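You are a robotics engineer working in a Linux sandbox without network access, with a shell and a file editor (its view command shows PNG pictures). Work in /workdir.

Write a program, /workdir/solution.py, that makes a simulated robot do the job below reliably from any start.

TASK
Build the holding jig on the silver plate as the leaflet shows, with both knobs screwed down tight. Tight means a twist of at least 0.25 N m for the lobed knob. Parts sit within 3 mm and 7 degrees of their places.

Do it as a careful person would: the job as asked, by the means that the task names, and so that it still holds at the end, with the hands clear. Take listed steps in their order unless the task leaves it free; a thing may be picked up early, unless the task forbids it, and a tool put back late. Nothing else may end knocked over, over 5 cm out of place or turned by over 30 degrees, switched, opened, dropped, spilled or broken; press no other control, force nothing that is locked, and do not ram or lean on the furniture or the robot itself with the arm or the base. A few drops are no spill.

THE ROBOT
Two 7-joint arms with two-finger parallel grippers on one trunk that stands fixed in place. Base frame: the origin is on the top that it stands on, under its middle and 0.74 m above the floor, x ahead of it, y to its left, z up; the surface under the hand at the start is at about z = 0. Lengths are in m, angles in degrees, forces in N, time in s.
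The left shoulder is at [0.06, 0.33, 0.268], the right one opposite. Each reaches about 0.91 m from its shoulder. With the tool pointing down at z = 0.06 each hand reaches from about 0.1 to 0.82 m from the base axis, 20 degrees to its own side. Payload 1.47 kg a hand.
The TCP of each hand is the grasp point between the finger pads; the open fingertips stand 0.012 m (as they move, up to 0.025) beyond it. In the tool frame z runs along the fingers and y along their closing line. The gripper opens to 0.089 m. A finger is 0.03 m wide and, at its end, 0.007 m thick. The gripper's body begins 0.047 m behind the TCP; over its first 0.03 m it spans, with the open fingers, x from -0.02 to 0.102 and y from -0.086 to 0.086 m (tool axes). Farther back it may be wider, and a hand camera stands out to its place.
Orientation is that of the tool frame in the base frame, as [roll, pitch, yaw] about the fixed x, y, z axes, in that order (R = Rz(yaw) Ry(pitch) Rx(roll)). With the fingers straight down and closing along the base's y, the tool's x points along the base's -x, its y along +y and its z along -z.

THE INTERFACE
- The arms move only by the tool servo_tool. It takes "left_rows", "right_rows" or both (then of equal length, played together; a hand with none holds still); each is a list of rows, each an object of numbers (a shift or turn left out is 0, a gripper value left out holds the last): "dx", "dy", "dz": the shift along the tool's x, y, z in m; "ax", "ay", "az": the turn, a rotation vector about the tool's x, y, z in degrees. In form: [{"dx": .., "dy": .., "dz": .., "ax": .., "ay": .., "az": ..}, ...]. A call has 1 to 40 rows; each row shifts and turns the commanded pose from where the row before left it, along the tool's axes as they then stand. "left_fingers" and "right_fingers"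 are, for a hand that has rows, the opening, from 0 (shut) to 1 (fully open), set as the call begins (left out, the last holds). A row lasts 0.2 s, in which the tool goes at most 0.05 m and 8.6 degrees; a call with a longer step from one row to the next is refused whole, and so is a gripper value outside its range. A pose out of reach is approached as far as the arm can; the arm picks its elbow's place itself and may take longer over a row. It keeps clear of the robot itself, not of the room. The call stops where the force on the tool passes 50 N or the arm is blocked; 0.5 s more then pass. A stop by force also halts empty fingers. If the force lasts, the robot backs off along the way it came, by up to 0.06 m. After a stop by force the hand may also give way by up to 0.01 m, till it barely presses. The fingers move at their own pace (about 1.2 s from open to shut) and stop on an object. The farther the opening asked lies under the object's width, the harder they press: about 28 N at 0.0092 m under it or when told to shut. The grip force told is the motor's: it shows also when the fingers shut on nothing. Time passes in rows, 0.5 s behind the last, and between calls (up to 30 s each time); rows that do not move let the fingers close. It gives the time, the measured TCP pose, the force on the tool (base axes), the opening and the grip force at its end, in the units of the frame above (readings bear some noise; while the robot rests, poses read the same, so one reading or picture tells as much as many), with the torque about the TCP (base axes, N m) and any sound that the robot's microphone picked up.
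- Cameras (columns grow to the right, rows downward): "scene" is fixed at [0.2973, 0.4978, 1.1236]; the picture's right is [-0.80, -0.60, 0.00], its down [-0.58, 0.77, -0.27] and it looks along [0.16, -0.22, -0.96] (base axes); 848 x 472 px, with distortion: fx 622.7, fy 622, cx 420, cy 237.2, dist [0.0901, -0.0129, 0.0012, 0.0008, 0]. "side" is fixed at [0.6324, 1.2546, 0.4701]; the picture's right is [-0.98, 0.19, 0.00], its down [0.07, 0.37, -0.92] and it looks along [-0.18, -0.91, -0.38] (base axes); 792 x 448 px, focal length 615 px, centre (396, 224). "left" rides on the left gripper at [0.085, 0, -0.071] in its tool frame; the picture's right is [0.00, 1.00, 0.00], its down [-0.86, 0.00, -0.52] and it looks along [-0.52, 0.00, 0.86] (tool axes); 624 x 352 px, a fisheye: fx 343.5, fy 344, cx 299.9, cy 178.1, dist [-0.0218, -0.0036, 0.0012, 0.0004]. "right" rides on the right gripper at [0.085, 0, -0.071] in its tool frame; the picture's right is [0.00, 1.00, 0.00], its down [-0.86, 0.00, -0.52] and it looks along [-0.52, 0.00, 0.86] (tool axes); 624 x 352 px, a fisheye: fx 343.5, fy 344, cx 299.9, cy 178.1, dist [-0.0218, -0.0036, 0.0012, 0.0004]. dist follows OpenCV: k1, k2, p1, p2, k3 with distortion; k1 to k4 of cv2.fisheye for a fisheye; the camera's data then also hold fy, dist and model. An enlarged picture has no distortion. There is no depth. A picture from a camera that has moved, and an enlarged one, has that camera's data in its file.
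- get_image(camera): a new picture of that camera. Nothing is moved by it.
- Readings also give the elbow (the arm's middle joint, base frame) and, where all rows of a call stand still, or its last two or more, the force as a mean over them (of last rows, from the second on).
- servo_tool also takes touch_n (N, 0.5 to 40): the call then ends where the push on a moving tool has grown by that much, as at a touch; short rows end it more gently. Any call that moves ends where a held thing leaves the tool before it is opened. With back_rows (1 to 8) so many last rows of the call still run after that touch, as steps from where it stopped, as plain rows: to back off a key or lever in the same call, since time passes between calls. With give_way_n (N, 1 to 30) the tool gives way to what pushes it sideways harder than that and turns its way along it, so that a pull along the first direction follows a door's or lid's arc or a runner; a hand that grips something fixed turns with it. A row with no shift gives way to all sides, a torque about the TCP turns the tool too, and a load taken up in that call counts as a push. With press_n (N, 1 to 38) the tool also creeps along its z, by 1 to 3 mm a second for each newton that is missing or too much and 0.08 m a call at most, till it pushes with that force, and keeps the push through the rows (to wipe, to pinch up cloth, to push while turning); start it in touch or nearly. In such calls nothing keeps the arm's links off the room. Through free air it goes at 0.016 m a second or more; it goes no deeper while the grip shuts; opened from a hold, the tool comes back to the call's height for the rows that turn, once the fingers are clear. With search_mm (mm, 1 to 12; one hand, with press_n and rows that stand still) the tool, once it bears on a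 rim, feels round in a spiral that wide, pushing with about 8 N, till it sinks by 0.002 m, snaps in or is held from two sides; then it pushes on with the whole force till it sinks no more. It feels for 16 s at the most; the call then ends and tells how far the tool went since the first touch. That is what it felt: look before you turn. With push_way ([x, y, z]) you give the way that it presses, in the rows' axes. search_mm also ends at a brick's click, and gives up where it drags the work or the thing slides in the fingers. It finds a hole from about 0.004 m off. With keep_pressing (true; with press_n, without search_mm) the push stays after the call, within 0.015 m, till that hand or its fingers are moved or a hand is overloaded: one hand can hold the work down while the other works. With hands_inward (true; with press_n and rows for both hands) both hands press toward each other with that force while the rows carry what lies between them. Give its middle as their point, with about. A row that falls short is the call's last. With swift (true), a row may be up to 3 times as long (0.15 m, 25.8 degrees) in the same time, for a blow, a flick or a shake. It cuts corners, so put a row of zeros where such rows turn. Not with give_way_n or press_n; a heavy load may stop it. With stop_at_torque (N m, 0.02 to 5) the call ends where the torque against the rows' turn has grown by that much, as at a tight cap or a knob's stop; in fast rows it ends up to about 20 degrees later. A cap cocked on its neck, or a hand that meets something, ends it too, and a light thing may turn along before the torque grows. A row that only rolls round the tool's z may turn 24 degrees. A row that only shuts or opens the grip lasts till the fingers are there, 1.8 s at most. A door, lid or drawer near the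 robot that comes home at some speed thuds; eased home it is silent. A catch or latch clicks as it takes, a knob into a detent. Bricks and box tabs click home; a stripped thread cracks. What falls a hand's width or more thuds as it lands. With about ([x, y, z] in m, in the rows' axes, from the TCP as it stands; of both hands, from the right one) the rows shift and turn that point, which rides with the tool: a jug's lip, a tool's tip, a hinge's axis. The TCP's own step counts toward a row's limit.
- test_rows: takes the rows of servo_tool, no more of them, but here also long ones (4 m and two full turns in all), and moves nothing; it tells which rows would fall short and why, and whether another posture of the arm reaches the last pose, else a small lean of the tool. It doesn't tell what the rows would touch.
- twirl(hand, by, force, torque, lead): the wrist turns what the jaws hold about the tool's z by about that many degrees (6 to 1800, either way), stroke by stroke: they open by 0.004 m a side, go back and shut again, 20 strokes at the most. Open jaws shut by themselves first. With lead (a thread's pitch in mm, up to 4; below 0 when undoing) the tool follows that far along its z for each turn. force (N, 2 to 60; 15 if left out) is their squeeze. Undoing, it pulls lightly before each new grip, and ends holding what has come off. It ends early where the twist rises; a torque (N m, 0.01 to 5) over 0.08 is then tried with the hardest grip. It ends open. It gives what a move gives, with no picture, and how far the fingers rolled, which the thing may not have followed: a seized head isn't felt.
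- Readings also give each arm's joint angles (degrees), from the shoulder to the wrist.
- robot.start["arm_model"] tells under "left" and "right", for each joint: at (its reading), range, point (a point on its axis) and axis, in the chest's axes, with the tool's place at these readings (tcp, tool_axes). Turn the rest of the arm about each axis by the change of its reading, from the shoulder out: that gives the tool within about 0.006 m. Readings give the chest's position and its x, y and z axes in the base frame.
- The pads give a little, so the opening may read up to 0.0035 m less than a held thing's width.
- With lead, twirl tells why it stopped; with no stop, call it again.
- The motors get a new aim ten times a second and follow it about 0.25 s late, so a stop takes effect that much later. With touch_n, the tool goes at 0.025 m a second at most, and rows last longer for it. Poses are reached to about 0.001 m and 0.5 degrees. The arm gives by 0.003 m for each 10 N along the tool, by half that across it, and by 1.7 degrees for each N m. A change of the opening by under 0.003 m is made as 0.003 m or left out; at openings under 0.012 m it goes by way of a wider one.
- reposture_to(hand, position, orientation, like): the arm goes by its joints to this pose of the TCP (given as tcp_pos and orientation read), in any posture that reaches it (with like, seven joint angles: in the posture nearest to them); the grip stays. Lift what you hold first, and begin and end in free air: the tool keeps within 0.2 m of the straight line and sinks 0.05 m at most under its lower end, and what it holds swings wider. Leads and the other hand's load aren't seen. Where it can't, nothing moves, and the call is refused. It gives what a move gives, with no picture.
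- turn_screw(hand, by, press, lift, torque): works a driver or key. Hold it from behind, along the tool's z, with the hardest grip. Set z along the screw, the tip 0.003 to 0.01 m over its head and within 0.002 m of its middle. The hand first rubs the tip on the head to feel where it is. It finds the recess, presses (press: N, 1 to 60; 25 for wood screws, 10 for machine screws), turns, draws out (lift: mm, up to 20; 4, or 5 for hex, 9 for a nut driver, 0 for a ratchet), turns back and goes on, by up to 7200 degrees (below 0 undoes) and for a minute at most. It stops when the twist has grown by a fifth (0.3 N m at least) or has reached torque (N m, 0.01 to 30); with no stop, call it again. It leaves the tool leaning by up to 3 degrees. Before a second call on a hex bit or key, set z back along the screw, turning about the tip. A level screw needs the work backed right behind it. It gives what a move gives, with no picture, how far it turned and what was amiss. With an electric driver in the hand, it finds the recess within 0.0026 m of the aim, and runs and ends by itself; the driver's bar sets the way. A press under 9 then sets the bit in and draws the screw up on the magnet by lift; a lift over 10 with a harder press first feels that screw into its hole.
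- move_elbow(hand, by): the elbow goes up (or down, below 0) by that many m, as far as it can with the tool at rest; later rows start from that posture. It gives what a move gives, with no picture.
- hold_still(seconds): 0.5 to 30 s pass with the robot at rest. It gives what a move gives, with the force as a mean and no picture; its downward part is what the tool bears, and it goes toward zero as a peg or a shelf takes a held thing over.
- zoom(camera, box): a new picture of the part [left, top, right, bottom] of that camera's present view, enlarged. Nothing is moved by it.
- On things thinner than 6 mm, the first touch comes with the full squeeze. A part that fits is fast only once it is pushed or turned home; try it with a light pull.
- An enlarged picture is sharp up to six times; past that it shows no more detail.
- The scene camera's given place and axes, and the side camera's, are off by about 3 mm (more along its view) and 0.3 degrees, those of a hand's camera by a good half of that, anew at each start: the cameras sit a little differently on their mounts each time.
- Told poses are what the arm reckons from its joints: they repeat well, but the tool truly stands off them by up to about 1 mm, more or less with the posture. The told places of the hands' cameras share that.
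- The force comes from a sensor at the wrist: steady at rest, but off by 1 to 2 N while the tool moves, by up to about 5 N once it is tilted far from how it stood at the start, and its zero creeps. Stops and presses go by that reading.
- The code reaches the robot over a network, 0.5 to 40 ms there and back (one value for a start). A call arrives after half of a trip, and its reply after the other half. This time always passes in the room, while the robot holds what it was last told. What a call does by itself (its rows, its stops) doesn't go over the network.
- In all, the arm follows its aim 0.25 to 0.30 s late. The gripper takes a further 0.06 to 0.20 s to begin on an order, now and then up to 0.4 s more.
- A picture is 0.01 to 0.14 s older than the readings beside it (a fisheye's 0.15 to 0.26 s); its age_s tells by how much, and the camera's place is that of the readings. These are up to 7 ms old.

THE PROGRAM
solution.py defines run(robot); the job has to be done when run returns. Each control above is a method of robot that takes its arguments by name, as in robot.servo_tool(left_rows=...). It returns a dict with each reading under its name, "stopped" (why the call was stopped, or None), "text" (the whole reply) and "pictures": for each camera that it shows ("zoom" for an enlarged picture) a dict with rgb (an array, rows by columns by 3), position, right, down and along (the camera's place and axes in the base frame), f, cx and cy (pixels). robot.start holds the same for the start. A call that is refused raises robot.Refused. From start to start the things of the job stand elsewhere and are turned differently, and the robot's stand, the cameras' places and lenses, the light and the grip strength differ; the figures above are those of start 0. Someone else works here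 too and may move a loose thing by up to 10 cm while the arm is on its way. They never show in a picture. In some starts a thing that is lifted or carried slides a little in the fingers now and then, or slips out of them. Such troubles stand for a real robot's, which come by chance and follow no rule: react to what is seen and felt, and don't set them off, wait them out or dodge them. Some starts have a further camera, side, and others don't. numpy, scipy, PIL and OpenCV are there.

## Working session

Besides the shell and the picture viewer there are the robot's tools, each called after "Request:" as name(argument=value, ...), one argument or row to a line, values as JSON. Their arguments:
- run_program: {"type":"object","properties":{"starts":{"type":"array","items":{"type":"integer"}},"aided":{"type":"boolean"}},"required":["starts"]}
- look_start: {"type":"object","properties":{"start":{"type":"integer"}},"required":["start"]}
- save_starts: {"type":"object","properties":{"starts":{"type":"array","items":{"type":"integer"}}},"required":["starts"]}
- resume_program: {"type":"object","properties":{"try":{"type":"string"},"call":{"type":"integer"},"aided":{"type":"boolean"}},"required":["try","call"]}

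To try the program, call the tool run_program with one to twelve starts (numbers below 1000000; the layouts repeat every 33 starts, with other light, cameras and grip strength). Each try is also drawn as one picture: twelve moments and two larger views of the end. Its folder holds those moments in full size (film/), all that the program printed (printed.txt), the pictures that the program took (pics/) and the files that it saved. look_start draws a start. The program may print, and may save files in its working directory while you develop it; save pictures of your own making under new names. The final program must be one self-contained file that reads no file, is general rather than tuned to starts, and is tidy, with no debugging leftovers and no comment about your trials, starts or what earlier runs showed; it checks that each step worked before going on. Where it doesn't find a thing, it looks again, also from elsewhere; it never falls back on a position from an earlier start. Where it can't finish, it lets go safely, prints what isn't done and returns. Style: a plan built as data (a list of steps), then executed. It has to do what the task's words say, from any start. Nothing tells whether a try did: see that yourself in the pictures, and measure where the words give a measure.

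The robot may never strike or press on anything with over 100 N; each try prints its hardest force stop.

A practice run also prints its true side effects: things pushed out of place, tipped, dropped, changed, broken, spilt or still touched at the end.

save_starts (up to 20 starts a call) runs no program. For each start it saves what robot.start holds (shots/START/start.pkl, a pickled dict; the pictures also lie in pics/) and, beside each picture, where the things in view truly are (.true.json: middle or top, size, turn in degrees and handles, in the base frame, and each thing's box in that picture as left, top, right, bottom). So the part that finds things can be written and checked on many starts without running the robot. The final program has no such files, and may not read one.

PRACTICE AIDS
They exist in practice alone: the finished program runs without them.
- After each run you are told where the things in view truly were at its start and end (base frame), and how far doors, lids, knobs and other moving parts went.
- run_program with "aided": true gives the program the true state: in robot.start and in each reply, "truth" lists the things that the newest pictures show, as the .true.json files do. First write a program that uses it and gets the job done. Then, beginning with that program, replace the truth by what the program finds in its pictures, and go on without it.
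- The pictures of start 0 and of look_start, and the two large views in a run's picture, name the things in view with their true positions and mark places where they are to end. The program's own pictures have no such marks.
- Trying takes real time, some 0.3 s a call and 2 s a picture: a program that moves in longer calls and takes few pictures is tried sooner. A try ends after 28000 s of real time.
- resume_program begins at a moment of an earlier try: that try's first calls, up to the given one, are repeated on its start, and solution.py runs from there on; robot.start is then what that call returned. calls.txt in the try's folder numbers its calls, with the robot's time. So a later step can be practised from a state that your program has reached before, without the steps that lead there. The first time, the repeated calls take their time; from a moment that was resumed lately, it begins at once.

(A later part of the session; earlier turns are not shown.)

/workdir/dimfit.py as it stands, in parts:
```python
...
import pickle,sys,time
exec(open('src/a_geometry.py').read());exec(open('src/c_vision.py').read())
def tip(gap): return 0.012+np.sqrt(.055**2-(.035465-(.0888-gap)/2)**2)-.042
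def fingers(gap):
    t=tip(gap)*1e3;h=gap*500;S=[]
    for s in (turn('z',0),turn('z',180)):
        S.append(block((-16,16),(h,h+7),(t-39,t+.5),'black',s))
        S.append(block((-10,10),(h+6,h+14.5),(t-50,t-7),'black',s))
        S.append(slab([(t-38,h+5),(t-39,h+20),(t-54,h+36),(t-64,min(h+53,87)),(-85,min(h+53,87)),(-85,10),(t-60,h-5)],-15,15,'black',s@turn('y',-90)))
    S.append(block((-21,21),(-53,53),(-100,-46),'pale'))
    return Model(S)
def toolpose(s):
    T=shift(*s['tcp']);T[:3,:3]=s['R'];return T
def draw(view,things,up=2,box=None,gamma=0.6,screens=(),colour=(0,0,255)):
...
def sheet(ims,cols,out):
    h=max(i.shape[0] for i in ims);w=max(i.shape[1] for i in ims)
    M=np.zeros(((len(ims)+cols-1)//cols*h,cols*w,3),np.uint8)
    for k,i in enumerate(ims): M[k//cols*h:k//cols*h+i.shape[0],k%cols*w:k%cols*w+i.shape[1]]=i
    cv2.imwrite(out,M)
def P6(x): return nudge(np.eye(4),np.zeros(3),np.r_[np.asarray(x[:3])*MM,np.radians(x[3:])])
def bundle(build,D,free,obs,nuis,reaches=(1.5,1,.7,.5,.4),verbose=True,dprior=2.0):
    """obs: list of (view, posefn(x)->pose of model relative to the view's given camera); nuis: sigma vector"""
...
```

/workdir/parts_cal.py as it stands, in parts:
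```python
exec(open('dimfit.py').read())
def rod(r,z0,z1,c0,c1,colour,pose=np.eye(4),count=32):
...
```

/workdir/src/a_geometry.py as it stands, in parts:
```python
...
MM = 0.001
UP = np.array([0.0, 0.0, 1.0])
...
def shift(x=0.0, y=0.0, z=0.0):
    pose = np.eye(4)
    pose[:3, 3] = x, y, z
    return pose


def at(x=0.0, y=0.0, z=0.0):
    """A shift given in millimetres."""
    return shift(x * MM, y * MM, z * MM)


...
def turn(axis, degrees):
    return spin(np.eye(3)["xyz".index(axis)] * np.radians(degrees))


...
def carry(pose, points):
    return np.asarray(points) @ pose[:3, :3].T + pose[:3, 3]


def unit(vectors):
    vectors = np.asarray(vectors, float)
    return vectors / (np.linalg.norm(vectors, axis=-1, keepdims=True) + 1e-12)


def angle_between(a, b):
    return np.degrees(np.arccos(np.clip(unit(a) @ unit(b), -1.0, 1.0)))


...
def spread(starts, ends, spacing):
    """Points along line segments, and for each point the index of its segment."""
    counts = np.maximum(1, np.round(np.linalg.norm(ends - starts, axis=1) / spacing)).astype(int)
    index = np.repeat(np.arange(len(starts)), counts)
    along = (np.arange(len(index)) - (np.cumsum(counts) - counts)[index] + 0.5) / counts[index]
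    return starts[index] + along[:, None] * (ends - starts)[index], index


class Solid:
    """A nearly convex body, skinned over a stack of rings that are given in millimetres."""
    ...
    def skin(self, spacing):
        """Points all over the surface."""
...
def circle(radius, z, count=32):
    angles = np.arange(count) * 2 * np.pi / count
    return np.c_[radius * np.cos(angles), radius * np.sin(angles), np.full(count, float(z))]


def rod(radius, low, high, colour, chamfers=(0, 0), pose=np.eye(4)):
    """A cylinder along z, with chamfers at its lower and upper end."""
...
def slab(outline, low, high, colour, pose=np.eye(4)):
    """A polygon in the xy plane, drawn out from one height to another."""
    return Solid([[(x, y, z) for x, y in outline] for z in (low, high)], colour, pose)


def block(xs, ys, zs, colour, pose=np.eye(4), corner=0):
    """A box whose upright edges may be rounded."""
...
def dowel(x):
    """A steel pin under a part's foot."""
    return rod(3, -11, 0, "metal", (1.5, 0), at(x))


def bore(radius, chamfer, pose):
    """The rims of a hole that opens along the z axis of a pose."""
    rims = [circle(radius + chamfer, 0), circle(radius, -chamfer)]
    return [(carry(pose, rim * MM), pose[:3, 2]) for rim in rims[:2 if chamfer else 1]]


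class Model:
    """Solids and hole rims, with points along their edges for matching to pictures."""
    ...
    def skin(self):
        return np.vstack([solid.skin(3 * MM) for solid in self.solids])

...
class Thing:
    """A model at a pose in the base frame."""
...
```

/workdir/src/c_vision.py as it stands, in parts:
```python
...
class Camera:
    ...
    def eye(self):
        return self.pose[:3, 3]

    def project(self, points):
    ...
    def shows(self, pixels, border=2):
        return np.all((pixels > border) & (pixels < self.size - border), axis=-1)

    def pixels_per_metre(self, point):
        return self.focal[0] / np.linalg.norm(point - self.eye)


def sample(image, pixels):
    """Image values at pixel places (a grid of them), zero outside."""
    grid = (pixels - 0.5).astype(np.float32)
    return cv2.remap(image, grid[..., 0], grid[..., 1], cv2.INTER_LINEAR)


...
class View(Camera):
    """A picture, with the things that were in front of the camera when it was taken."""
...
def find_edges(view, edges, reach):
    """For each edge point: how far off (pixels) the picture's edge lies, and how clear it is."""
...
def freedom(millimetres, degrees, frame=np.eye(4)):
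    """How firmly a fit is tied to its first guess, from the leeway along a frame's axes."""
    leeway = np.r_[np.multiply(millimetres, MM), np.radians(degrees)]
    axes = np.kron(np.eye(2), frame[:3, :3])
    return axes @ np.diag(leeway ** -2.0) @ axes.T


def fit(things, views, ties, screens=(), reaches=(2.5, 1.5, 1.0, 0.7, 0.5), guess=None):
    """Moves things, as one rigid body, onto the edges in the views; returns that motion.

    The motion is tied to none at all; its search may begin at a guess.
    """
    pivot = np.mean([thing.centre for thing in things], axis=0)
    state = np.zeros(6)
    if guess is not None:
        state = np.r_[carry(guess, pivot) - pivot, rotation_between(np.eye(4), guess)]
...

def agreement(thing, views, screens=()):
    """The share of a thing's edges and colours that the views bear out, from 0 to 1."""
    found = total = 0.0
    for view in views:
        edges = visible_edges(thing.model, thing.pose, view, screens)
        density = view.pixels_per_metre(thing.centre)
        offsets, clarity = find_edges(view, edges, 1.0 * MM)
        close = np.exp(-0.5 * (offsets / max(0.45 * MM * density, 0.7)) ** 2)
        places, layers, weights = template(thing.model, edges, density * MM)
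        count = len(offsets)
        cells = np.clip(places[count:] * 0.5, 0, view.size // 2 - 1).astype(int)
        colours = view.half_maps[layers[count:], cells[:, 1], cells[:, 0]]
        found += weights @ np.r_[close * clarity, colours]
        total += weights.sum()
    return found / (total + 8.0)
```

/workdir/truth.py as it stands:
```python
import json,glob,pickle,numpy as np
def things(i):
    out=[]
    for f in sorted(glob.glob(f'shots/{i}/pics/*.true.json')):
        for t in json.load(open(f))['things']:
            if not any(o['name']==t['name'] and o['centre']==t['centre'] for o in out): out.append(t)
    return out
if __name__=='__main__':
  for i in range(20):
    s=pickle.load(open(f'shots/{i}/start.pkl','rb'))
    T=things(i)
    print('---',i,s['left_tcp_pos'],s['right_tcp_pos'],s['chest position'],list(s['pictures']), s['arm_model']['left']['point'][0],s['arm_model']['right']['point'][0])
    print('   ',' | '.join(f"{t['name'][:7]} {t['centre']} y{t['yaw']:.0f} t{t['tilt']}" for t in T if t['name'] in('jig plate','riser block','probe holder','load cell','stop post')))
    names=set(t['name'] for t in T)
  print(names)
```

View /workdir/v/a.png

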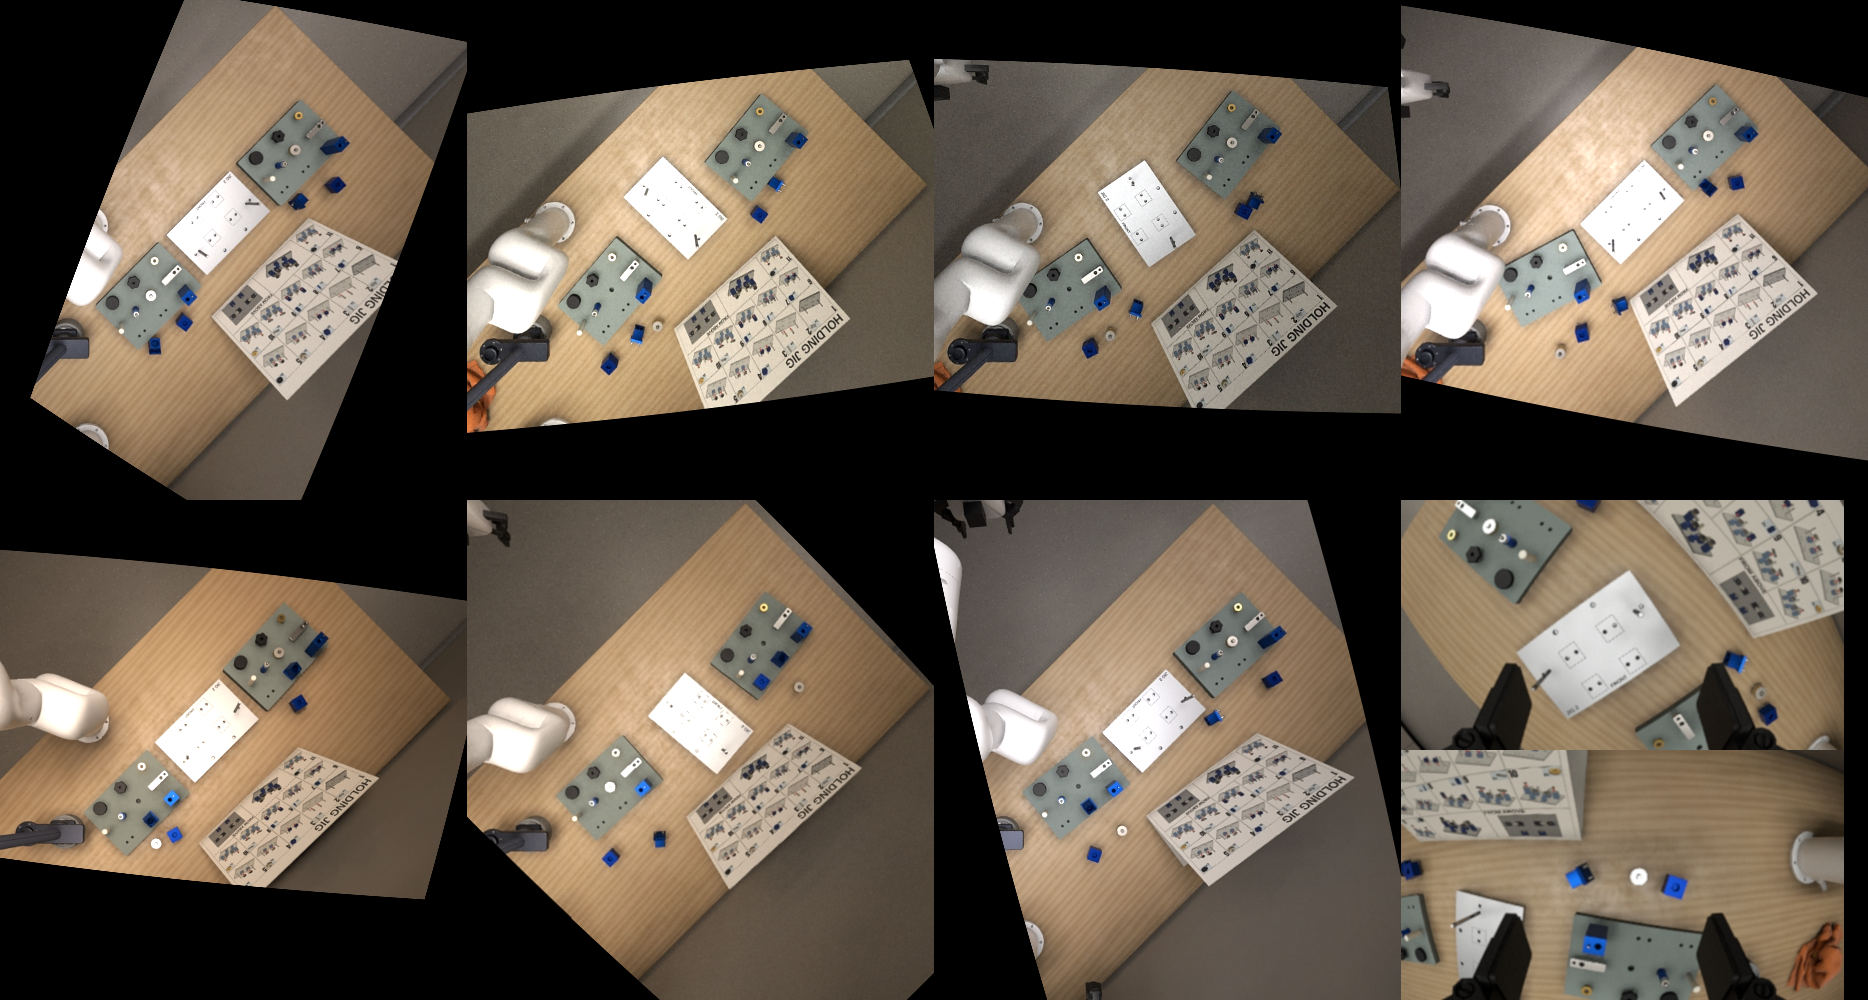

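```bash
cd /workdir; cat > src/b_models.py <<'E'


# ---------------------------------------------------------------------------------------------
# The things of the job (all sizes in millimetres)
# ---------------------------------------------------------------------------------------------

UNDERSIDE = turn("x", 180)
HALF_TURN = turn("z", 180)
ROUND = [turn("z", angle) for angle in range(0, 360, 15)]


@dataclass(eq=False)
class Part:
    """A kind of part.  Its origin lies at its foot, and it goes in against its z axis."""
    name: str
    model: Model
    nest: np.ndarray    # its pose in a parts tray
    entry: float        # how far above its seat it first meets what takes it
    grips: tuple        # (turn of the closing line about z, width) for each way to hold it
    twins: tuple = (np.eye(4),)    # the motions that leave it looking the same
    slack: float = 0.0  # how far it may slide into its seat by itself

    @cached_property
    def centre_of_mass(self):
        solids = self.model.solids
        masses = [solid.volume * (2.5 if solid.colour == "metal" else 1) for solid in solids]
        return np.average([solid.corners.mean(0) for solid in solids], 0, masses)

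    @cached_property
    def rests(self):
        """The ways it can lie on a level surface, as (pose, whether it lies firmly) pairs."""
        points = self.model.corners - self.centre_of_mass
        planes = np.unique(ConvexHull(points).equations.round(5), axis=0)
        rests, known = [], []
        for plane in planes[np.argsort(-planes[:, 3])]:
            up = -plane[:3]
            stands = (planes[:, :3] @ (up * plane[3]) + planes[:, 3]).max() < 0.05 * MM
            if not stands or any(angle_between(up, other) < 12 for other in known):
                continue
            known += [twin[:3, :3] @ up for twin in self.twins]
            pose = laid(self.model, Rotation.align_vectors([UP], [up])[0].as_matrix())
            rocked = [(turn("x", 7) @ twin @ pose)[2, :3] for twin in ROUND]
            lowest = -(points @ np.transpose(rocked)).min(0)
            rests.append((pose, np.sort(lowest)[2] > -plane[3] - 0.2 * MM))
        return rests


def laid(model, axes):
    """The pose with these axes in which a model touches z = 0, its middle over the origin."""
    pose = np.eye(4)
    pose[:3, :3] = axes
    pose[:3, 3] = -(axes @ model.centre)
    pose[2, 3] = -(model.corners @ axes[2]).min()
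    return pose


def lobes(z, inset):
    angles = np.arange(48) * np.pi / 24
    ring = circle(1, z, 48)
    ring[:, :2] *= (17.25 - inset + 1.35 * np.cos(6 * angles))[:, None]
    return ring


HOLDER_BLOCK = at(0, -5.1, 12.1) @ turn("x", -20)
HOLDER_MOUTH = HOLDER_BLOCK @ at(z=26.2)

POST = Part(
    "stop post",
    Model([rod(7.5, 0, 62, "pale", (1.5, 1.5)), rod(4, -11.7, 0, "metal", (1.5, 0))]),
    nest=at(123, 0, 22.4), entry=12, grips=((0, 15),), twins=ROUND)
RISER = Part(
    "riser block",
    Model([block((-18, 18), (-18, 18), (0, 30), "blue"), dowel(-11), dowel(11)],
          bore(6.4, 1.2, at(z=30))),
    nest=at(100, 66, 22.4), entry=11, grips=((0, 36), (90, 36)), twins=ROUND[::12])
CELL = Part(
    "load cell",
    Model([rod(16, 0, 5, "metal", (1.1, 0)), rod(16, 5, 10, "metal"),
           rod(16, 10, 15, "metal", (0, 1.1)), rod(5, 15, 22, "metal", (0, 1.5)),
           rod(6, -9, 0, "metal", (1.5, 0))]),
    nest=at(0, 0, 22.4), entry=9, grips=((0, 32),), twins=ROUND)
PAD = Part(
    "rest pad",
    Model([rod(20, 0, 13, "black", (0, 1.5))], bore(5.4, 1.5, UNDERSIDE)),
    nest=at(96, -64, 22.4), entry=7, grips=((0, 40),), twins=ROUND)
HOLDER = Part(
    "probe holder",
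    Model([block((-18, 18), (-20.1, 17.9), (0, 6.8), "blue"),
           block((-14.9, 14.9), (-14, 14), (0, 26.2), "blue", HOLDER_BLOCK),
           slab([(6.8, -18.1), (6.8, 8), (16.8, -18.1)], -14.5, 14.5, "blue", turn("y", -90)),
           dowel(-11), dowel(11)], bore(9.5, 1.7, HOLDER_MOUTH)),
    nest=at(12, 66, 22.4), entry=11, grips=((90, 30), (270, 30)))
PROBE = Part(
    "touch probe",
    Model([rod(9, 0, 53, "blue", (1.8, 0)), rod(8, 53, 64, "metal", (0, 1)),
           rod(4, 64, 74, "metal", (0, 2))]),
    nest=at(63.5, 0, 4.4), entry=20, grips=((0, 18),), twins=ROUND)
TOWER = Part(
    "clamp tower",
    Model([block((-24.1, 11.9), (-15, 15), (0, 72), "blue"), dowel(-15),
           rod(2.5, 72, 80.8, "metal", (0, 1), at(-15))],
          bore(4.5, 1.7, at(z=72)) + bore(4.5, 1.7, UNDERSIDE)),
    nest=at(-72, 66, 22.4), entry=104, grips=((0, 30), (180, 30)))
ARM = Part(
    "clamp arm",
    Model([block((-22, 47), (-9, 9), (0, 12), "metal", corner=2.5),
           rod(5, -6, 0, "blue", (1.1, 0), at(39.7))],
          [rim for face in (at(z=12), UNDERSIDE)
           for rim in bore(4.5, 1, face) + bore(3, 1, at(-15) @ face)]),
    nest=at(-97.5, 0, 29.4), entry=32, grips=((0, 18), (180, 18)))
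WASHER = Part(
    "brass washer",
    Model([rod(10.7, 0, 6, "metal", (0.5, 0.5))],
          bore(4.4, 1.2, at(z=6)) + bore(4.4, 1.2, UNDERSIDE), spacing=MM),
    nest=at(-79, -64, 29.4), entry=20, grips=((0, 21.4),),
    twins=ROUND + [twin @ at(z=6) @ UNDERSIDE for twin in ROUND], slack=7)
KNOB = Part(
    "lobed knob",
    Model([Solid([lobes(8, 1.7), lobes(9.7, 0), lobes(19.8, 0), lobes(21.5, 1.7)], "black"),
           rod(8.75, 0, 8, "black")]),
    nest=at(0, -64, 22.4), entry=14, grips=((0, 33.6),), twins=ROUND[::4])
PARTS = [POST, RISER, CELL, PAD, HOLDER, PROBE, TOWER, ARM, WASHER, KNOB]

PLATE_HOLES = [(44, 71, 5), (33, 18, 4), (55, 18, 4), (115, 18, 4), (33, -57, 4), (55, -57, 4)]
PLATE = Model(
    [block((-135, 135), (-85, 85), (0, 16), "pale")]
    + [rod(4, 16, 120, "metal", (0, 1.5), at(x, 18)) for x in (-100, 100)],
    [rim for x, y, radius in PLATE_HOLES for side in (-1, 1)
     for rim in bore(radius, 0, at(side * x, y, 16))], spacing=2.5 * MM)
TRAY = Model([block((-126, 142.5), (-91, 91), (0, 22.4), "pale", corner=5)], spacing=4 * MM)
LEAFLET = Model([block((-208, 208), (-154, 154), (-4, 0), "pale", turn("x", 60) @ at(y=154))],
                spacing=8 * MM)
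LEAFLET_GUARD = Model([block((-218, 218), (0, 320), (-4, 10), "pale", turn("x", 60))], spacing=1)
ROBOT = Model([rod(64, 0, 88, "pale"), block((-125, 84), (-32, 32), (85, 116), "black"),
               block((-140, 24), (-24, 24), (116, 400), "black")]
              + [rod(70, 0, 350, "pale", pose=at(60, y)) for y in (-330, 330)], spacing=1)
UNKNOWN = Model([rod(36, 0, 55, "pale")], spacing=1)

FULL_OPENING = 88.8
HAND_CAMERA = at(85, 0, -71) @ turn("y", -31.1) @ turn("z", 90)


def fingertip(opening):
    """How far the fingertips stand beyond the TCP; the fingers swing out on links."""
    return np.sqrt(55 ** 2 - (35.465 - (FULL_OPENING - opening) / 2) ** 2) - 30


@cache
def gripper(opening):
    """The gripper and wrist in the tool frame."""
    tip, half = fingertip(opening), opening / 2
    solids = [block((-21, 21), (-53, 53), (-75, -47), "pale"),
              block((-38, 38), (-55, 55), (-200, -110), "pale"),
              block((-56, 30), (-53, 53), (-120, -75), "pale"),
              block((72, 110), (-15, 15), (-120, -60), "black"),
              block((-62, 62), (-62, 62), (-300, -200), "pale")]
    pad = [(tip - 39, -15.5), (tip - 4, -15.5), (tip - 1.2, -14.3), (tip, -11.5),
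           (tip, 11.5), (tip - 1.2, 14.3), (tip - 4, 15.5), (tip - 39, 15.5)]
    elbow = min(half + 52, 86)
    link = [(tip - 38, half + 4), (tip - 39, half + 19), (tip - 54, half + 35), (tip - 64, elbow),
            (-85, elbow), (-85, 10), (tip - 60, half - 4)]
    for side in (np.eye(4), HALF_TURN):
        across = side @ turn("y", -90)
        solids += [slab(pad, half, half + 6.6, "black", across @ turn("x", -90)),
                   block((-9.5, 9.5), (half + 6, half + 13.7), (tip - 48, tip - 8), "black", side),
                   slab(link, -14, 14, "black", across)]
    return Model(solids, spacing=1)
E
cat > src/d_layout.py <<'E'


# ---------------------------------------------------------------------------------------------
# The bench seen from above
# ---------------------------------------------------------------------------------------------

class Grid:
    """Square cells over the space within the left arm's reach."""

    def __init__(self, cell):
        self.cell = cell
        self.origin = np.array([-0.25, -0.5])
        self.shape = (round(1.56 / cell), round(1.44 / cell))

    def points(self, height=0.0):
        rows, columns = np.indices(self.shape) + 0.5
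        return np.dstack([columns * self.cell + self.origin[0], rows * self.cell + self.origin[1],
                          np.broadcast_to(height, self.shape)])

    def cells(self, points):
        return (points[..., :2] - self.origin) / self.cell

    def read(self, image, points):
        column, row = np.moveaxis(self.cells(points).astype(np.int32), -1, 0)
        return image[np.clip(row, 0, self.shape[0] - 1), np.clip(column, 0, self.shape[1] - 1)]


def disc(radius):
    return cv2.getStructuringElement(cv2.MORPH_ELLIPSE, (2 * round(radius) + 1,) * 2)


def colour_terms(rgb):
    """Brightness, coolness and greenness, as logarithms."""
    red, green, blue = np.moveaxis(np.log(rgb + 4), -1, 0)
    return np.stack([(red + green + blue) / 3, blue - red, 2 * green - red - blue], axis=-1)


SURFACE_COLOURS = {PLATE: (0.55, 0.40, -0.08), TRAY: (-0.2, 0.40, 0.02), LEAFLET: (0.15, 0.28, -0.06)}
COLOUR_SCATTER = np.array([0.28, 0.11, 0.06])


class Overview:
    """A wide view, redrawn from above with its colours measured against the wooden top."""

    def __init__(self, view):
        self.view = view
        self.grid = Grid(4 * MM)
        terms, shown = self.plan(0.0)
        wood = shown & (terms[..., 1] < np.percentile(terms[shown][:, 1], 15) + 0.12)
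        self.wood_colour = np.median(terms[wood], axis=0)
        wood = cv2.morphologyEx(wood.astype(np.uint8), cv2.MORPH_OPEN, disc(2))
        _, labels, sizes, _ = cv2.connectedComponentsWithStats(wood)
        rows, columns = np.nonzero(wood & (sizes[:, cv2.CC_STAT_AREA] > 1500)[labels])
        self.bench = cv2.fillConvexPoly(np.zeros_like(wood), cv2.convexHull(np.c_[columns, rows]), 1)

    def plan(self, height, grid=None):
        pixels = self.view.project((grid or self.grid).points(height))
        hidden = silhouettes(self.view, self.view.screens, 4)
        shown = self.view.shows(pixels) & (sample(hidden, pixels) == 0)
        return colour_terms(sample(self.view.rgb, pixels)), shown

    def find(self, model, count):
        """Likely poses of a large flat thing, from the colour within and around its face."""
        corners = model.solids[0].rings[-1]
        middle = corners.mean(0)
        rim = spread(corners, np.roll(corners, -1, axis=0), 30 * MM)[0] - middle
        inward = -unit(rim) * 12 * MM
        marks = np.vstack([rim + inward, 0.5 * rim, rim - inward]) + middle
        weights = np.repeat([0.7, 0.3, -1.0], len(rim)) / len(rim)
        levels = np.round(marks[:, 2] / (10 * MM)).astype(int)
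        pad, likeness = 100, {}
        for level in set(levels):
            terms, shown = self.plan(level * 10 * MM)
            off = (terms - self.wood_colour - SURFACE_COLOURS[model]) / COLOUR_SCATTER
            alike = np.where(shown, np.exp(-0.25 * np.sum(off ** 2, axis=-1)), 0.3)
            likeness[level] = np.pad(cv2.blur(alike.astype(np.float32), (3, 3)), pad)
        headings = np.arange(0, 360, 4)
        height, width = self.grid.shape
        scores = np.zeros((len(headings), height, width), np.float32)
        for score, heading in zip(scores, headings):
            steps = np.round(carry(turn("z", heading), marks)[:, :2] / self.grid.cell).astype(int) + pad
            for (column, row), level, weight in zip(steps, levels, weights):
                score += np.float32(weight) * likeness[level][row:row + height, column:column + width]
        best, places, poses = scores.max(0) * self.bench, self.grid.points(), []
        for _ in range(count):
            cell = np.unravel_index(best.argmax(), best.shape)
            poses.append(shift(*places[cell]) @ turn("z", headings[scores[:, *cell].argmax()]))
            best[np.linalg.norm(places - places[cell], axis=-1) < 0.12] = 0
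        return poses

    def locate(self, model, count):
        """The things of a large flat kind that the view bears out, at most so many."""
        found = []
        for pose in self.find(model, count + 2):
            options = []
            for start in (pose, pose @ HALF_TURN):
                thing = Thing(model, start)
                thing.pose = fit([thing], [self.view], level(20, 6), reaches=(16, 10, 6, 4, 3)) @ start
                options.append((agreement(thing, [self.view], tolerance=3), thing))
            found.append(max(options, key=lambda option: option[0]))
        found.sort(key=lambda option: -option[0])
        print([round(f[0], 2) for f in found])  # DEV
        return [thing for score, thing in found[:count] if score > 0.35]

    def clutter(self, surfaces, known):
        """Places on the bench where something lies that is not among the known things."""
        grid = Grid(2 * MM)
        kinds = np.zeros(grid.shape, np.uint8)
        heights = np.zeros(grid.shape)
        for kind, surface in enumerate(surfaces, 1):
            face = carry(surface.pose, surface.model.solids[0].rings[-1])
            cv2.fillConvexPoly(kinds, grid.cells(face).astype(np.int32), kind)
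            heights[kinds == kind] = face[0, 2]
        terms, shown = self.plan(heights, grid)
        hidden = silhouettes(self.view, known, 6)
        for surface in surfaces:
            hidden |= markings(self.view, surface)
        shown &= sample(hidden, self.view.project(grid.points(heights))) == 0
        shown &= self.grid.read(cv2.erode(self.bench, disc(3)), grid.points()) > 0
        odd = np.zeros(grid.shape, np.uint8)
        for kind in np.unique(kinds[shown]):
            area = shown & (kinds == kind)
            usual = np.median(terms[area], axis=0)
            plain = (area & (np.abs((terms - usual) / COLOUR_SCATTER).max(-1) < 2)).astype(np.float32)
            usual = (cv2.blur(terms * plain[..., None], (41, 41))
                     / (cv2.blur(plain, (41, 41))[..., None] + 1e-6))
            odd |= area & (np.linalg.norm((terms - usual) / COLOUR_SCATTER, axis=-1) > 1.1)
        odd = cv2.morphologyEx(cv2.morphologyEx(odd, cv2.MORPH_CLOSE, disc(1)), cv2.MORPH_OPEN, disc(2))
        self.odd = odd; self.shown = shown; self.terms = terms  # DEV
        count, labels, sizes, _ = cv2.connectedComponentsWithStats(cv2.dilate(odd, disc(2)))
        places, sites = grid.points(heights), []
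        for label in np.argsort(-sizes[:, cv2.CC_STAT_AREA]):
            blob = places[(labels == label) & (odd > 0)]
            if 25 <= len(blob) <= 2000:
                site = np.r_[blob[:, :2].mean(0), np.median(blob[:, 2])]
                sites.append(site + (self.view.eye - site) * (1, 1, 0) * 0.02 / self.view.eye[2])
        return sites


def silhouettes(view, things, margin):
    """A mask of the pixels that things cover, widened by a margin in millimetres."""
    mask = np.zeros(view.size[::-1], np.uint8)
    for thing in things:
        for solid in thing.model.solids:
            corners = carry(thing.pose, solid.corners)
            corners = corners[(corners - view.eye) @ view.pose[:3, 2] > 0.02]
            if len(corners) > 2:
                outline = cv2.convexHull(view.project(corners).astype(np.int32))
                width = 2 * margin * MM * view.pixels_per_metre(corners.mean(0))
                cv2.fillConvexPoly(mask, outline, 1)
                cv2.polylines(mask, [outline], True, 1, int(np.clip(width, 1, 60)))
    return mask


def markings(view, surface):
    """A mask of the pixels near the edges, holes and studs of the plate or a tray."""
    mask = np.zeros(view.size[::-1], np.uint8)
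    radius = int(5 * MM * view.pixels_per_metre(surface.centre)) + 1
    for pixel in view.project(carry(surface.pose, surface.model.points)).astype(int):
        cv2.circle(mask, tuple(map(int, pixel)), radius, 1, -1)
    return mask
E
python3 - <<'E'
s=open('/workdir/src/c_vision.py').read()
s=s.replace('''def agreement(thing, views, screens=()):''','''def agreement(thing, views, screens=(), tolerance=0.45):''')
s=s.replace("find_edges(view, edges, 1.0 * MM)","find_edges(view, edges, 2.2 * tolerance * MM)").replace("max(0.45 * MM * density, 0.7)","max(tolerance * MM * density, 0.7)")
s=s.replace('''def fit(things''','''def level(millimetres, degrees):
    """Ties for a thing that stands on a level surface."""
    return freedom((millimetres, millimetres, 0.3), (0.05, 0.05, degrees))


def fit(things''')
open('/workdir/src/c_vision.py','w').write(s)
s=open('/workdir/dimfit.py').read()
s=s.replace("exec(open('src/a_geometry.py').read());exec(open('src/c_vision.py').read())","import glob\nexec(compile(''.join(open(f).read() for f in sorted(glob.glob('src/*.py'))),'all.py','exec'));open('all.py','w').write(''.join(open(f).read() for f in sorted(glob.glob('src/*.py'))))\nnp.set_printoptions(suppress=True,linewidth=170)")
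a=s.index("def fingers(gap)");b=s.index("def toolpose")
s=s[:a]+"def fingers(gap): return gripper(round(gap*1e3))\ndef yaw(T): return np.degrees(np.arctan2(T[1,0],T[0,0]))\n"+s[b:]
open('/workdir/dimfit.py','w').write(s)
E
cat > t.py <<'E'
exec(open('dimfit.py').read())
from truth import things
for p in PARTS: print(p.name,[(r[0][2,:3].round(2).tolist(),bool(r[1])) for r in p.rests])
ims=[]
for k in (1,3,5,7,8,13,16):
    s=pickle.load(open(f'runs/007_start{k}/shots.pkl','rb'))[0];v=View(s);t0=time.time()
    O=Overview(v);pl=O.locate(PLATE,1);tr=O.locate(TRAY,2);lf=O.locate(LEAFLET,1)
    print(k,[(t.pose[:2,3].round(3).tolist(),round(yaw(t.pose))) for t in pl+tr+lf],round(time.time()-t0,1))
    known=[Thing(p.model,t.pose@q@p.nest) for t in tr for p in PARTS for q in (np.eye(4),)]+lf+[Thing(ROBOT,np.eye(4))]
    sites=O.clutter(pl+tr,known);print('   ',[(x*1e3).round().tolist() for x in sites])
    im=np.clip(np.exp(O.terms[...,0]),0,255).astype(np.uint8)[...,None].repeat(3,2);im[~O.shown]//=2;im[O.odd>0]=(0,0,255)
    ims.append(cv2.resize(im[::-1],None,fx=.62,fy=.62,interpolation=cv2.INTER_AREA))
ims.append(draw(v,pl+tr+lf,440,(150,0,650,472),1))
sheet(ims,4,'v/a.png')
E
python3 t.py
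```

```text
stop post [([1.0, 0.1, 0.0], True), ([0.0, 0.0, -1.0], True), ([0.0, 0.0, 1.0], True)]
riser block [([0.0, 0.0, -1.0], True), ([1.0, 0.0, 0.0], True), ([-0.0, -1.0, 0.0], True), ([0.0, 0.55, 0.83], True), ([0.0, 0.0, 1.0], True)]
load cell [([0.41, 0.33, -0.85], True), ([0.0, 0.0, -1.0], True), ([0.19, -0.63, 0.75], True), ([-0.47, 0.88, 0.0], True), ([0.0, 0.0, 1.0], True)]
rest pad [([0.0, 0.0, -1.0], True), ([0.0, 0.0, 1.0], True), ([0.29, -0.96, 0.0], True)]
probe holder [([0.0, 0.94, -0.34], True), ([1.0, 0.0, -0.09], True), ([-1.0, 0.0, -0.09], True), ([-0.0, -1.0, -0.04], True), ([-0.0, -0.34, -0.94], True), ([0.0, 0.51, 0.86], True), ([-0.0, -0.56, 0.83], True), ([0.51, -0.34, 0.79], True), ([-0.51, -0.34, 0.79], True)]
touch probe [([1.0, 0.1, 0.0], True), ([0.0, 0.0, 1.0], True), ([0.0, 0.0, -1.0], True)]
clamp tower [([0.0, 1.0, 0.0], True), ([-0.0, -1.0, 0.0], True), ([1.0, 0.0, 0.0], True), ([-1.0, 0.0, 0.0], True), ([-0.4, 0.0, 0.92], True), ([-0.33, 0.0, -0.94], True)]
clamp arm [([0.0, 0.0, -1.0], True), ([0.0, 1.0, 0.0], True), ([-0.0, -1.0, 0.0], True), ([0.1, 0.0, 0.99], True), ([0.0, 0.77, 0.63], True), ([-0.0, -0.77, 0.63], True), ([-1.0, 0.0, 0.0], True), ([1.0, 0.0, 0.0], True)]
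brass washer [([0.0, 0.0, 1.0], True), ([-0.1, 1.0, 0.0], True)]
lobed knob [([0.0, 0.0, -1.0], True), ([0.0, 0.0, 1.0], True), ([0.67, 0.38, 0.64], True), ([0.21, -0.69, 0.7], True), ([0.21, 0.69, 0.7], True), ([0.87, 0.5, 0.0], True)]
[np.float64(0.95), np.float64(0.52), np.float64(0.31)]
[np.float64(0.55), np.float64(0.5), np.float64(0.45), np.float64(0.28)]
[np.float64(0.71), np.float64(0.51), np.float64(0.44)]
1 [([0.454, 0.332], -135), ([0.662, 0.536], 45), ([0.249, 0.12], -135), ([0.575, 0.203], -134)] 2.8
    [[801.0, 445.0, 0.0], [693.0, 396.0, 0.0], [350.0, 37.0, 0.0], [264.0, -36.0, 0.0], [829.0, 559.0, 0.0], [637.0, 507.0, 23.0], [729.0, 604.0, 23.0], [676.0, 556.0, 23.0]]
[np.float64(0.94), np.float64(0.31), np.float64(0.29)]
[np.float64(0.53), np.float64(0.52), np.float64(0.37), np.float64(0.23)]
[np.float64(0.91), np.float64(0.46), np.float64(0.29)]
3 [([0.424, 0.377], 136), ([0.224, 0.123], 49), ([0.672, 0.565], -129), ([0.569, 0.157], -137)] 2.6
    [[52.0, 156.0, 0.0], [229.0, -86.0, 0.0], [312.0, -0.0, 0.0], [674.0, 361.0, 0.0], [728.0, 450.0, 0.0], [372.0, 30.0, 0.0], [314.0, 127.0, 22.0], [136.0, 4.0, 0.0], [201.0, 101.0, 22.0], [872.0, 157.0, 0.0]]
[np.float64(0.95), np.float64(0.48), np.float64(0.26)]
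[np.float64(0.51), np.float64(0.45), np.float64(0.36), np.float64(0.28)]
[np.float64(0.76), np.float64(0.46), np.float64(0.23)]
5 [([0.437, 0.36], -56), ([0.687, 0.574], -129), ([0.206, 0.138], -145), ([0.607, 0.173], -138)] 2.7
    [[742.0, 385.0, 0.0], [268.0, -39.0, 0.0], [406.0, 77.0, 0.0], [328.0, 2.0, 0.0], [918.0, 187.0, 0.0]]
[np.float64(0.94), np.float64(0.31), np.float64(0.25)]
[np.float64(0.46), np.float64(0.44), np.float64(0.43), np.float64(0.3)]
[np.float64(0.78), np.float64(0.47), np.float64(0.21)]
7 [([0.492, 0.365], -135), ([0.703, 0.584], 44), ([0.609, 0.492], -135), ([0.647, 0.232], -141)] 2.8
    [[343.0, 6.0, 0.0], [803.0, 454.0, 0.0], [456.0, 88.0, 0.0], [722.0, 435.0, 0.0], [278.0, -49.0, 0.0], [572.0, 501.0, 22.0], [956.0, 237.0, 0.0], [612.0, 462.0, 22.0], [769.0, 649.0, 23.0], [854.0, 586.0, 0.0], [494.0, 431.0, 22.0], [720.0, 604.0, 23.0], [534.0, 530.0, 22.0]]
[np.float64(0.95), np.float64(0.43), np.float64(0.32)]
[np.float64(0.47), np.float64(0.39), np.float64(0.35), np.float64(0.22)]
[np.float64(0.84), np.float64(0.44), np.float64(0.33)]
8 [([0.419, 0.309], -135), ([0.63, 0.535], -133), ([0.215, 0.099], -135), ([0.54, 0.12], -136)] 2.8
    [[692.0, 388.0, 0.0], [323.0, -3.0, 0.0], [105.0, 407.0, 0.0], [267.0, -29.0, 0.0]]
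[np.float64(0.9), np.float64(0.43), np.float64(0.25)]
[np.float64(0.48), np.float64(0.42), np.float64(0.31), np.float64(0.28)]
[np.float64(0.84), np.float64(0.48), np.float64(0.35)]
13 [([0.5, 0.331], 140), ([0.677, 0.558], 52), ([0.22, 0.132], 42), ([0.606, 0.195], -137)] 2.8
    [[232.0, -70.0, 0.0], [378.0, -15.0, 0.0], [792.0, 439.0, 0.0], [665.0, 439.0, 22.0], [314.0, 128.0, 22.0], [289.0, 196.0, 22.0], [735.0, 633.0, 22.0], [654.0, 527.0, 22.0], [194.0, 109.0, 22.0]]
[np.float64(0.94), np.float64(0.48), np.float64(0.32)]
[np.float64(0.47), np.float64(0.42), np.float64(0.4), np.float64(0.29)]
[np.float64(0.77), np.float64(0.59), np.float64(0.53)]
16 [([0.459, 0.339], -135), ([0.683, 0.57], -138), ([0.232, 0.143], -142), ([0.599, 0.182], -143)] 2.7
    [[810.0, 460.0, 0.0], [280.0, -61.0, 0.0], [635.0, 346.0, 0.0], [362.0, 11.0, 0.0], [267.0, -451.0, 0.0]]
```

View /workdir/v/a.png

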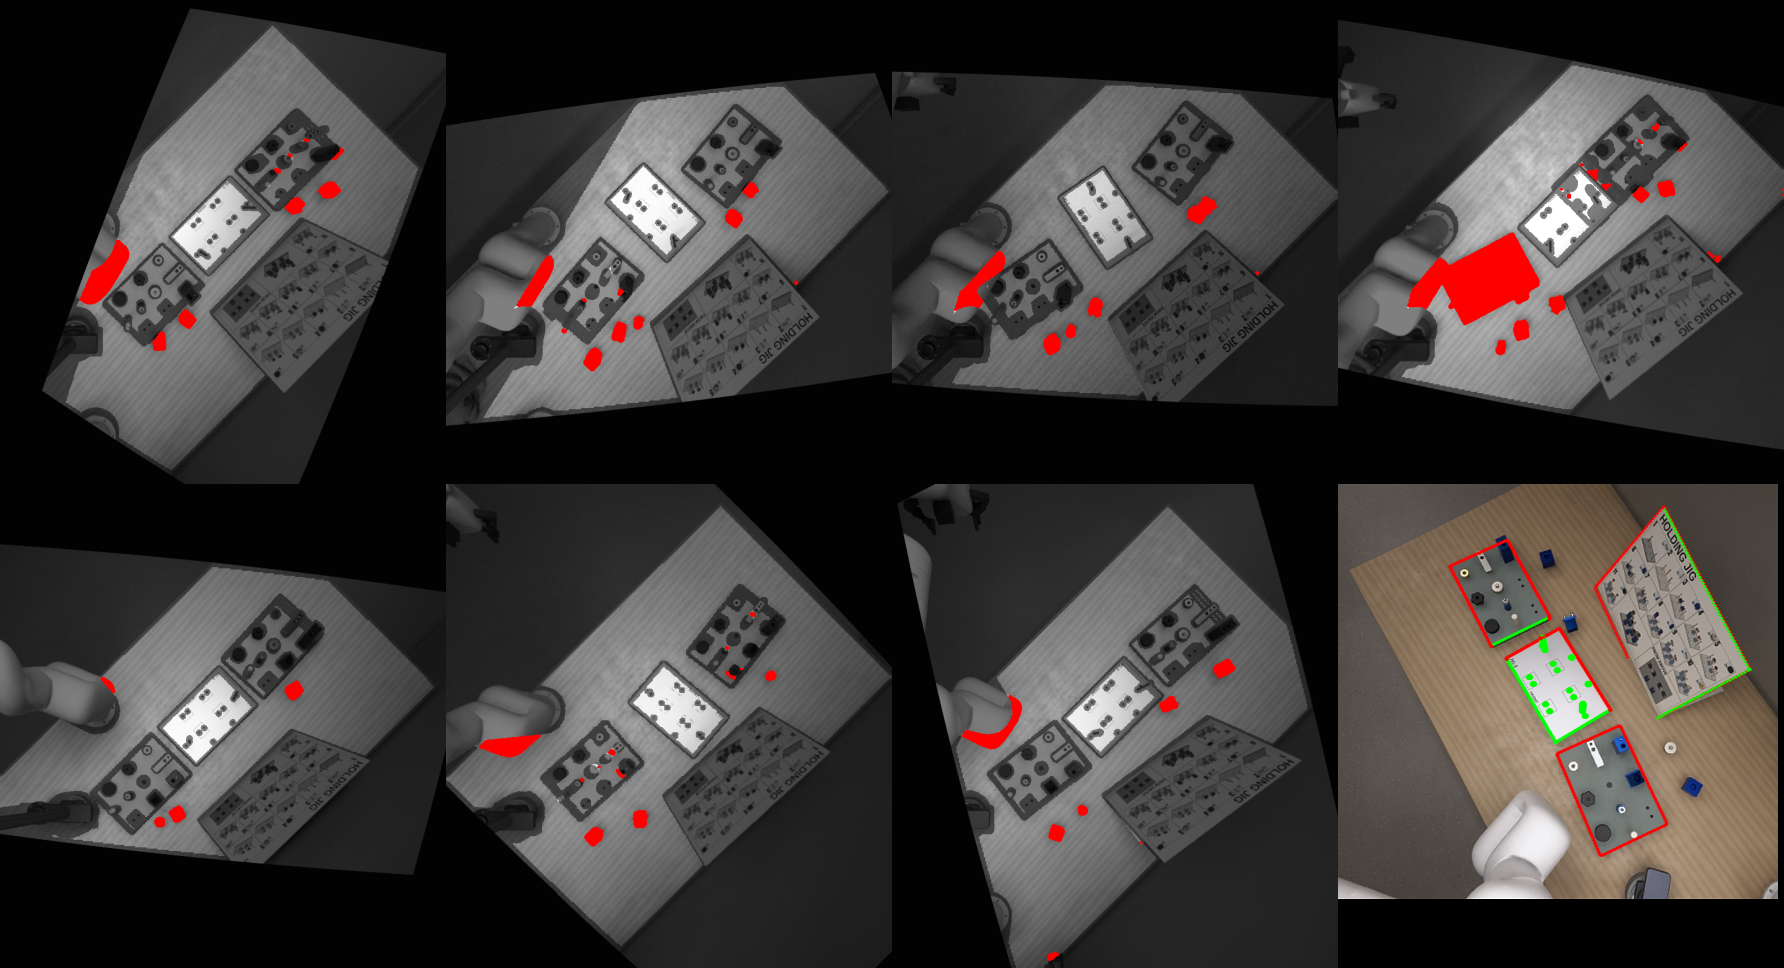

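```bash
cd /workdir; cat > t2.py <<'E'
exec(open('dimfit.py').read())
from truth import things
def tray(d): return Model([block((d['x0'],d['x1']),(d['y0'],d['y1']),(0,22.4),'pale',corner=d['c'])],[r for x in(d['rx']-11,d['rx']+11,d['hx']-11,d['hx']+11) for r in bore(d['r'],0,at(x,d['hy'],22.4))]+bore(d['rc'],0,at(0,0,22.4)),spacing=2*MM)
D=dict(x0=-126,x1=142.5,y0=-91,y1=91,c=5,rx=100,hx=12,hy=66,r=3.5,rc=6.5)
obs=[];nuis=[]
for k in(1,4,14,19):
    S=pickle.load(open(f'runs/004_start{k}/shots.pkl','rb'))[7:]
    post=[t for t in things(k) if t['name']=='stop post' and t['centre'][0]<.3][0]
    T0=shift(*post['centre'][:2])@turn('z',post['yaw'])@at(-123)
    for s in S:
        v=View(s,screens=[Thing(fingers(s['gap']),toolpose(s))]+[Thing(p.model,T0@p.nest) for p in PARTS if p not in(RISER,HOLDER,CELL)]);a=len(nuis);nuis+=[2,2,1,.1,.1,.6]
        obs.append((v,lambda x,a=a,T0=T0:T0@P6(x[a:a+6])))
D,x=bundle(tray,D,list(D),obs,nuis,reaches=(6,4,2.5,1.5,1,.7,.5),dprior=5)
print(x.reshape(-1,6).mean(0).round(2))
M=tray(D)
sheet([draw(v,[Thing(M,fn(x))]+v.screens[1:],1,(0,0,624,624),1) for v,fn in [obs[i] for i in(1,7,9)]],3,'v/b.png')
E
python3 t2.py
```

```text
x0=-126.00(5.00) x1=142.50(5.00) y0=-91.00(5.00) y1=91.00(5.00) c=5.00(5.00) rx=100.00(5.00) hx=12.00(5.00) hy=66.00(5.00) r=3.50(5.00) rc=6.50(5.00) rms nan
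[0. 0. 0. 0. 0. 0.]<string>:58: RuntimeWarning: invalid value encountered in scalar divide
```

```bash
cd /workdir; python3 - <<'E'
s=open('src/b_models.py').read()
old=s[s.index("@cache\ndef gripper"):]
new='''@cache
def fingers(opening):
    """The fingers and their links in the tool frame."""
    tip, half = fingertip(opening), opening / 2
    pad = [(tip - 39, -15.5), (tip - 4, -15.5), (tip - 1.2, -14.3), (tip, -11.5),
           (tip, 11.5), (tip - 1.2, 14.3), (tip - 4, 15.5), (tip - 39, 15.5)]
    knuckle = min(half + 52, 86)
    link = [(tip - 38, half + 4), (tip - 39, half + 19), (tip - 54, half + 35),
            (tip - 64, knuckle), (-85, knuckle), (-85, 10), (tip - 60, half - 4)]
    solids = []
    for side in (np.eye(4), HALF_TURN):
        across = side @ turn("y", -90)
        solids += [slab(pad, half, half + 6.6, "black", across @ turn("x", -90)),
                   block((-9.5, 9.5), (half + 6, half + 13.7), (tip - 48, tip - 8), "black", side),
                   slab(link, -14, 14, "black", across)]
    return Model(solids, spacing=1)


@cache
def hand_points(*openings):
    """Points on the hand and wrist, in the tool frame, for keeping them clear of things."""
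    points = [solid.skin(11 * MM) for solid in HAND_BODY]
    for opening in openings:
        points += [solid.skin((5 if solid.volume < 1e-5 else 8) * MM) for solid in fingers(opening).solids]
    return np.vstack(points + [circle(66, z, 16) * MM for z in (-200, -250, -300)]).astype(np.float32)
'''
s=s.replace(old,new)
s=s.replace('''HAND_CAMERA = ''','''HAND_BODY = [block((-21, 21), (-53, 53), (-75, -47), "pale"),
             block((-56, 30), (-53, 53), (-120, -75), "pale"),
             block((72, 110), (-15, 15), (-100, -60), "black")]
HAND_CAMERA = ''')
open('src/b_models.py','w').write(s)
s=open('dimfit.py').read()
s=s.replace("def fingers(gap): return gripper(round(gap*1e3))","def fing(gap): return fingers(round(gap*1e3))")
open('dimfit.py','w').write(s)
E
sed -i 's/fingers(s\[/fing(s[/; s/fingers(gap/fing(gap/g' t2.py parts_cal.py plate_cal*.py; python3 t2.py && python3 -c "
exec(open('dimfit.py').read())
print(hand_points(36,46).shape,[round(s.volume*1e6,1) for s in fingers(36).solids],HAND_CAMERA.round(3), fingers(36).solids[0].corners.min(0),fingers(36).solids[0].corners.max(0))"
```

```text
x0=-126.66(0.14) x1=143.13(0.16) y0=-92.22(0.11) y1=91.50(0.11) c=3.77(0.13) rx=99.72(0.17) hx=11.95(0.08) hy=65.81(0.10) r=3.72(0.03) rc=6.70(0.05) rms 0.068
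[ 0.19  0.56 -0.04  0.   -0.01 -0.17]
(3239, 3) [7.9, 5.9, 99.3, 7.9, 5.9, 99.3] [[ 0.    -0.856 -0.517  0.085]
 [ 1.     0.     0.     0.   ]
 [ 0.    -0.517  0.856 -0.071]
 [ 0.     0.     0.     1.   ]] [-0.0155      0.018      -0.01475218] [0.0155     0.0246     0.02424782]
```

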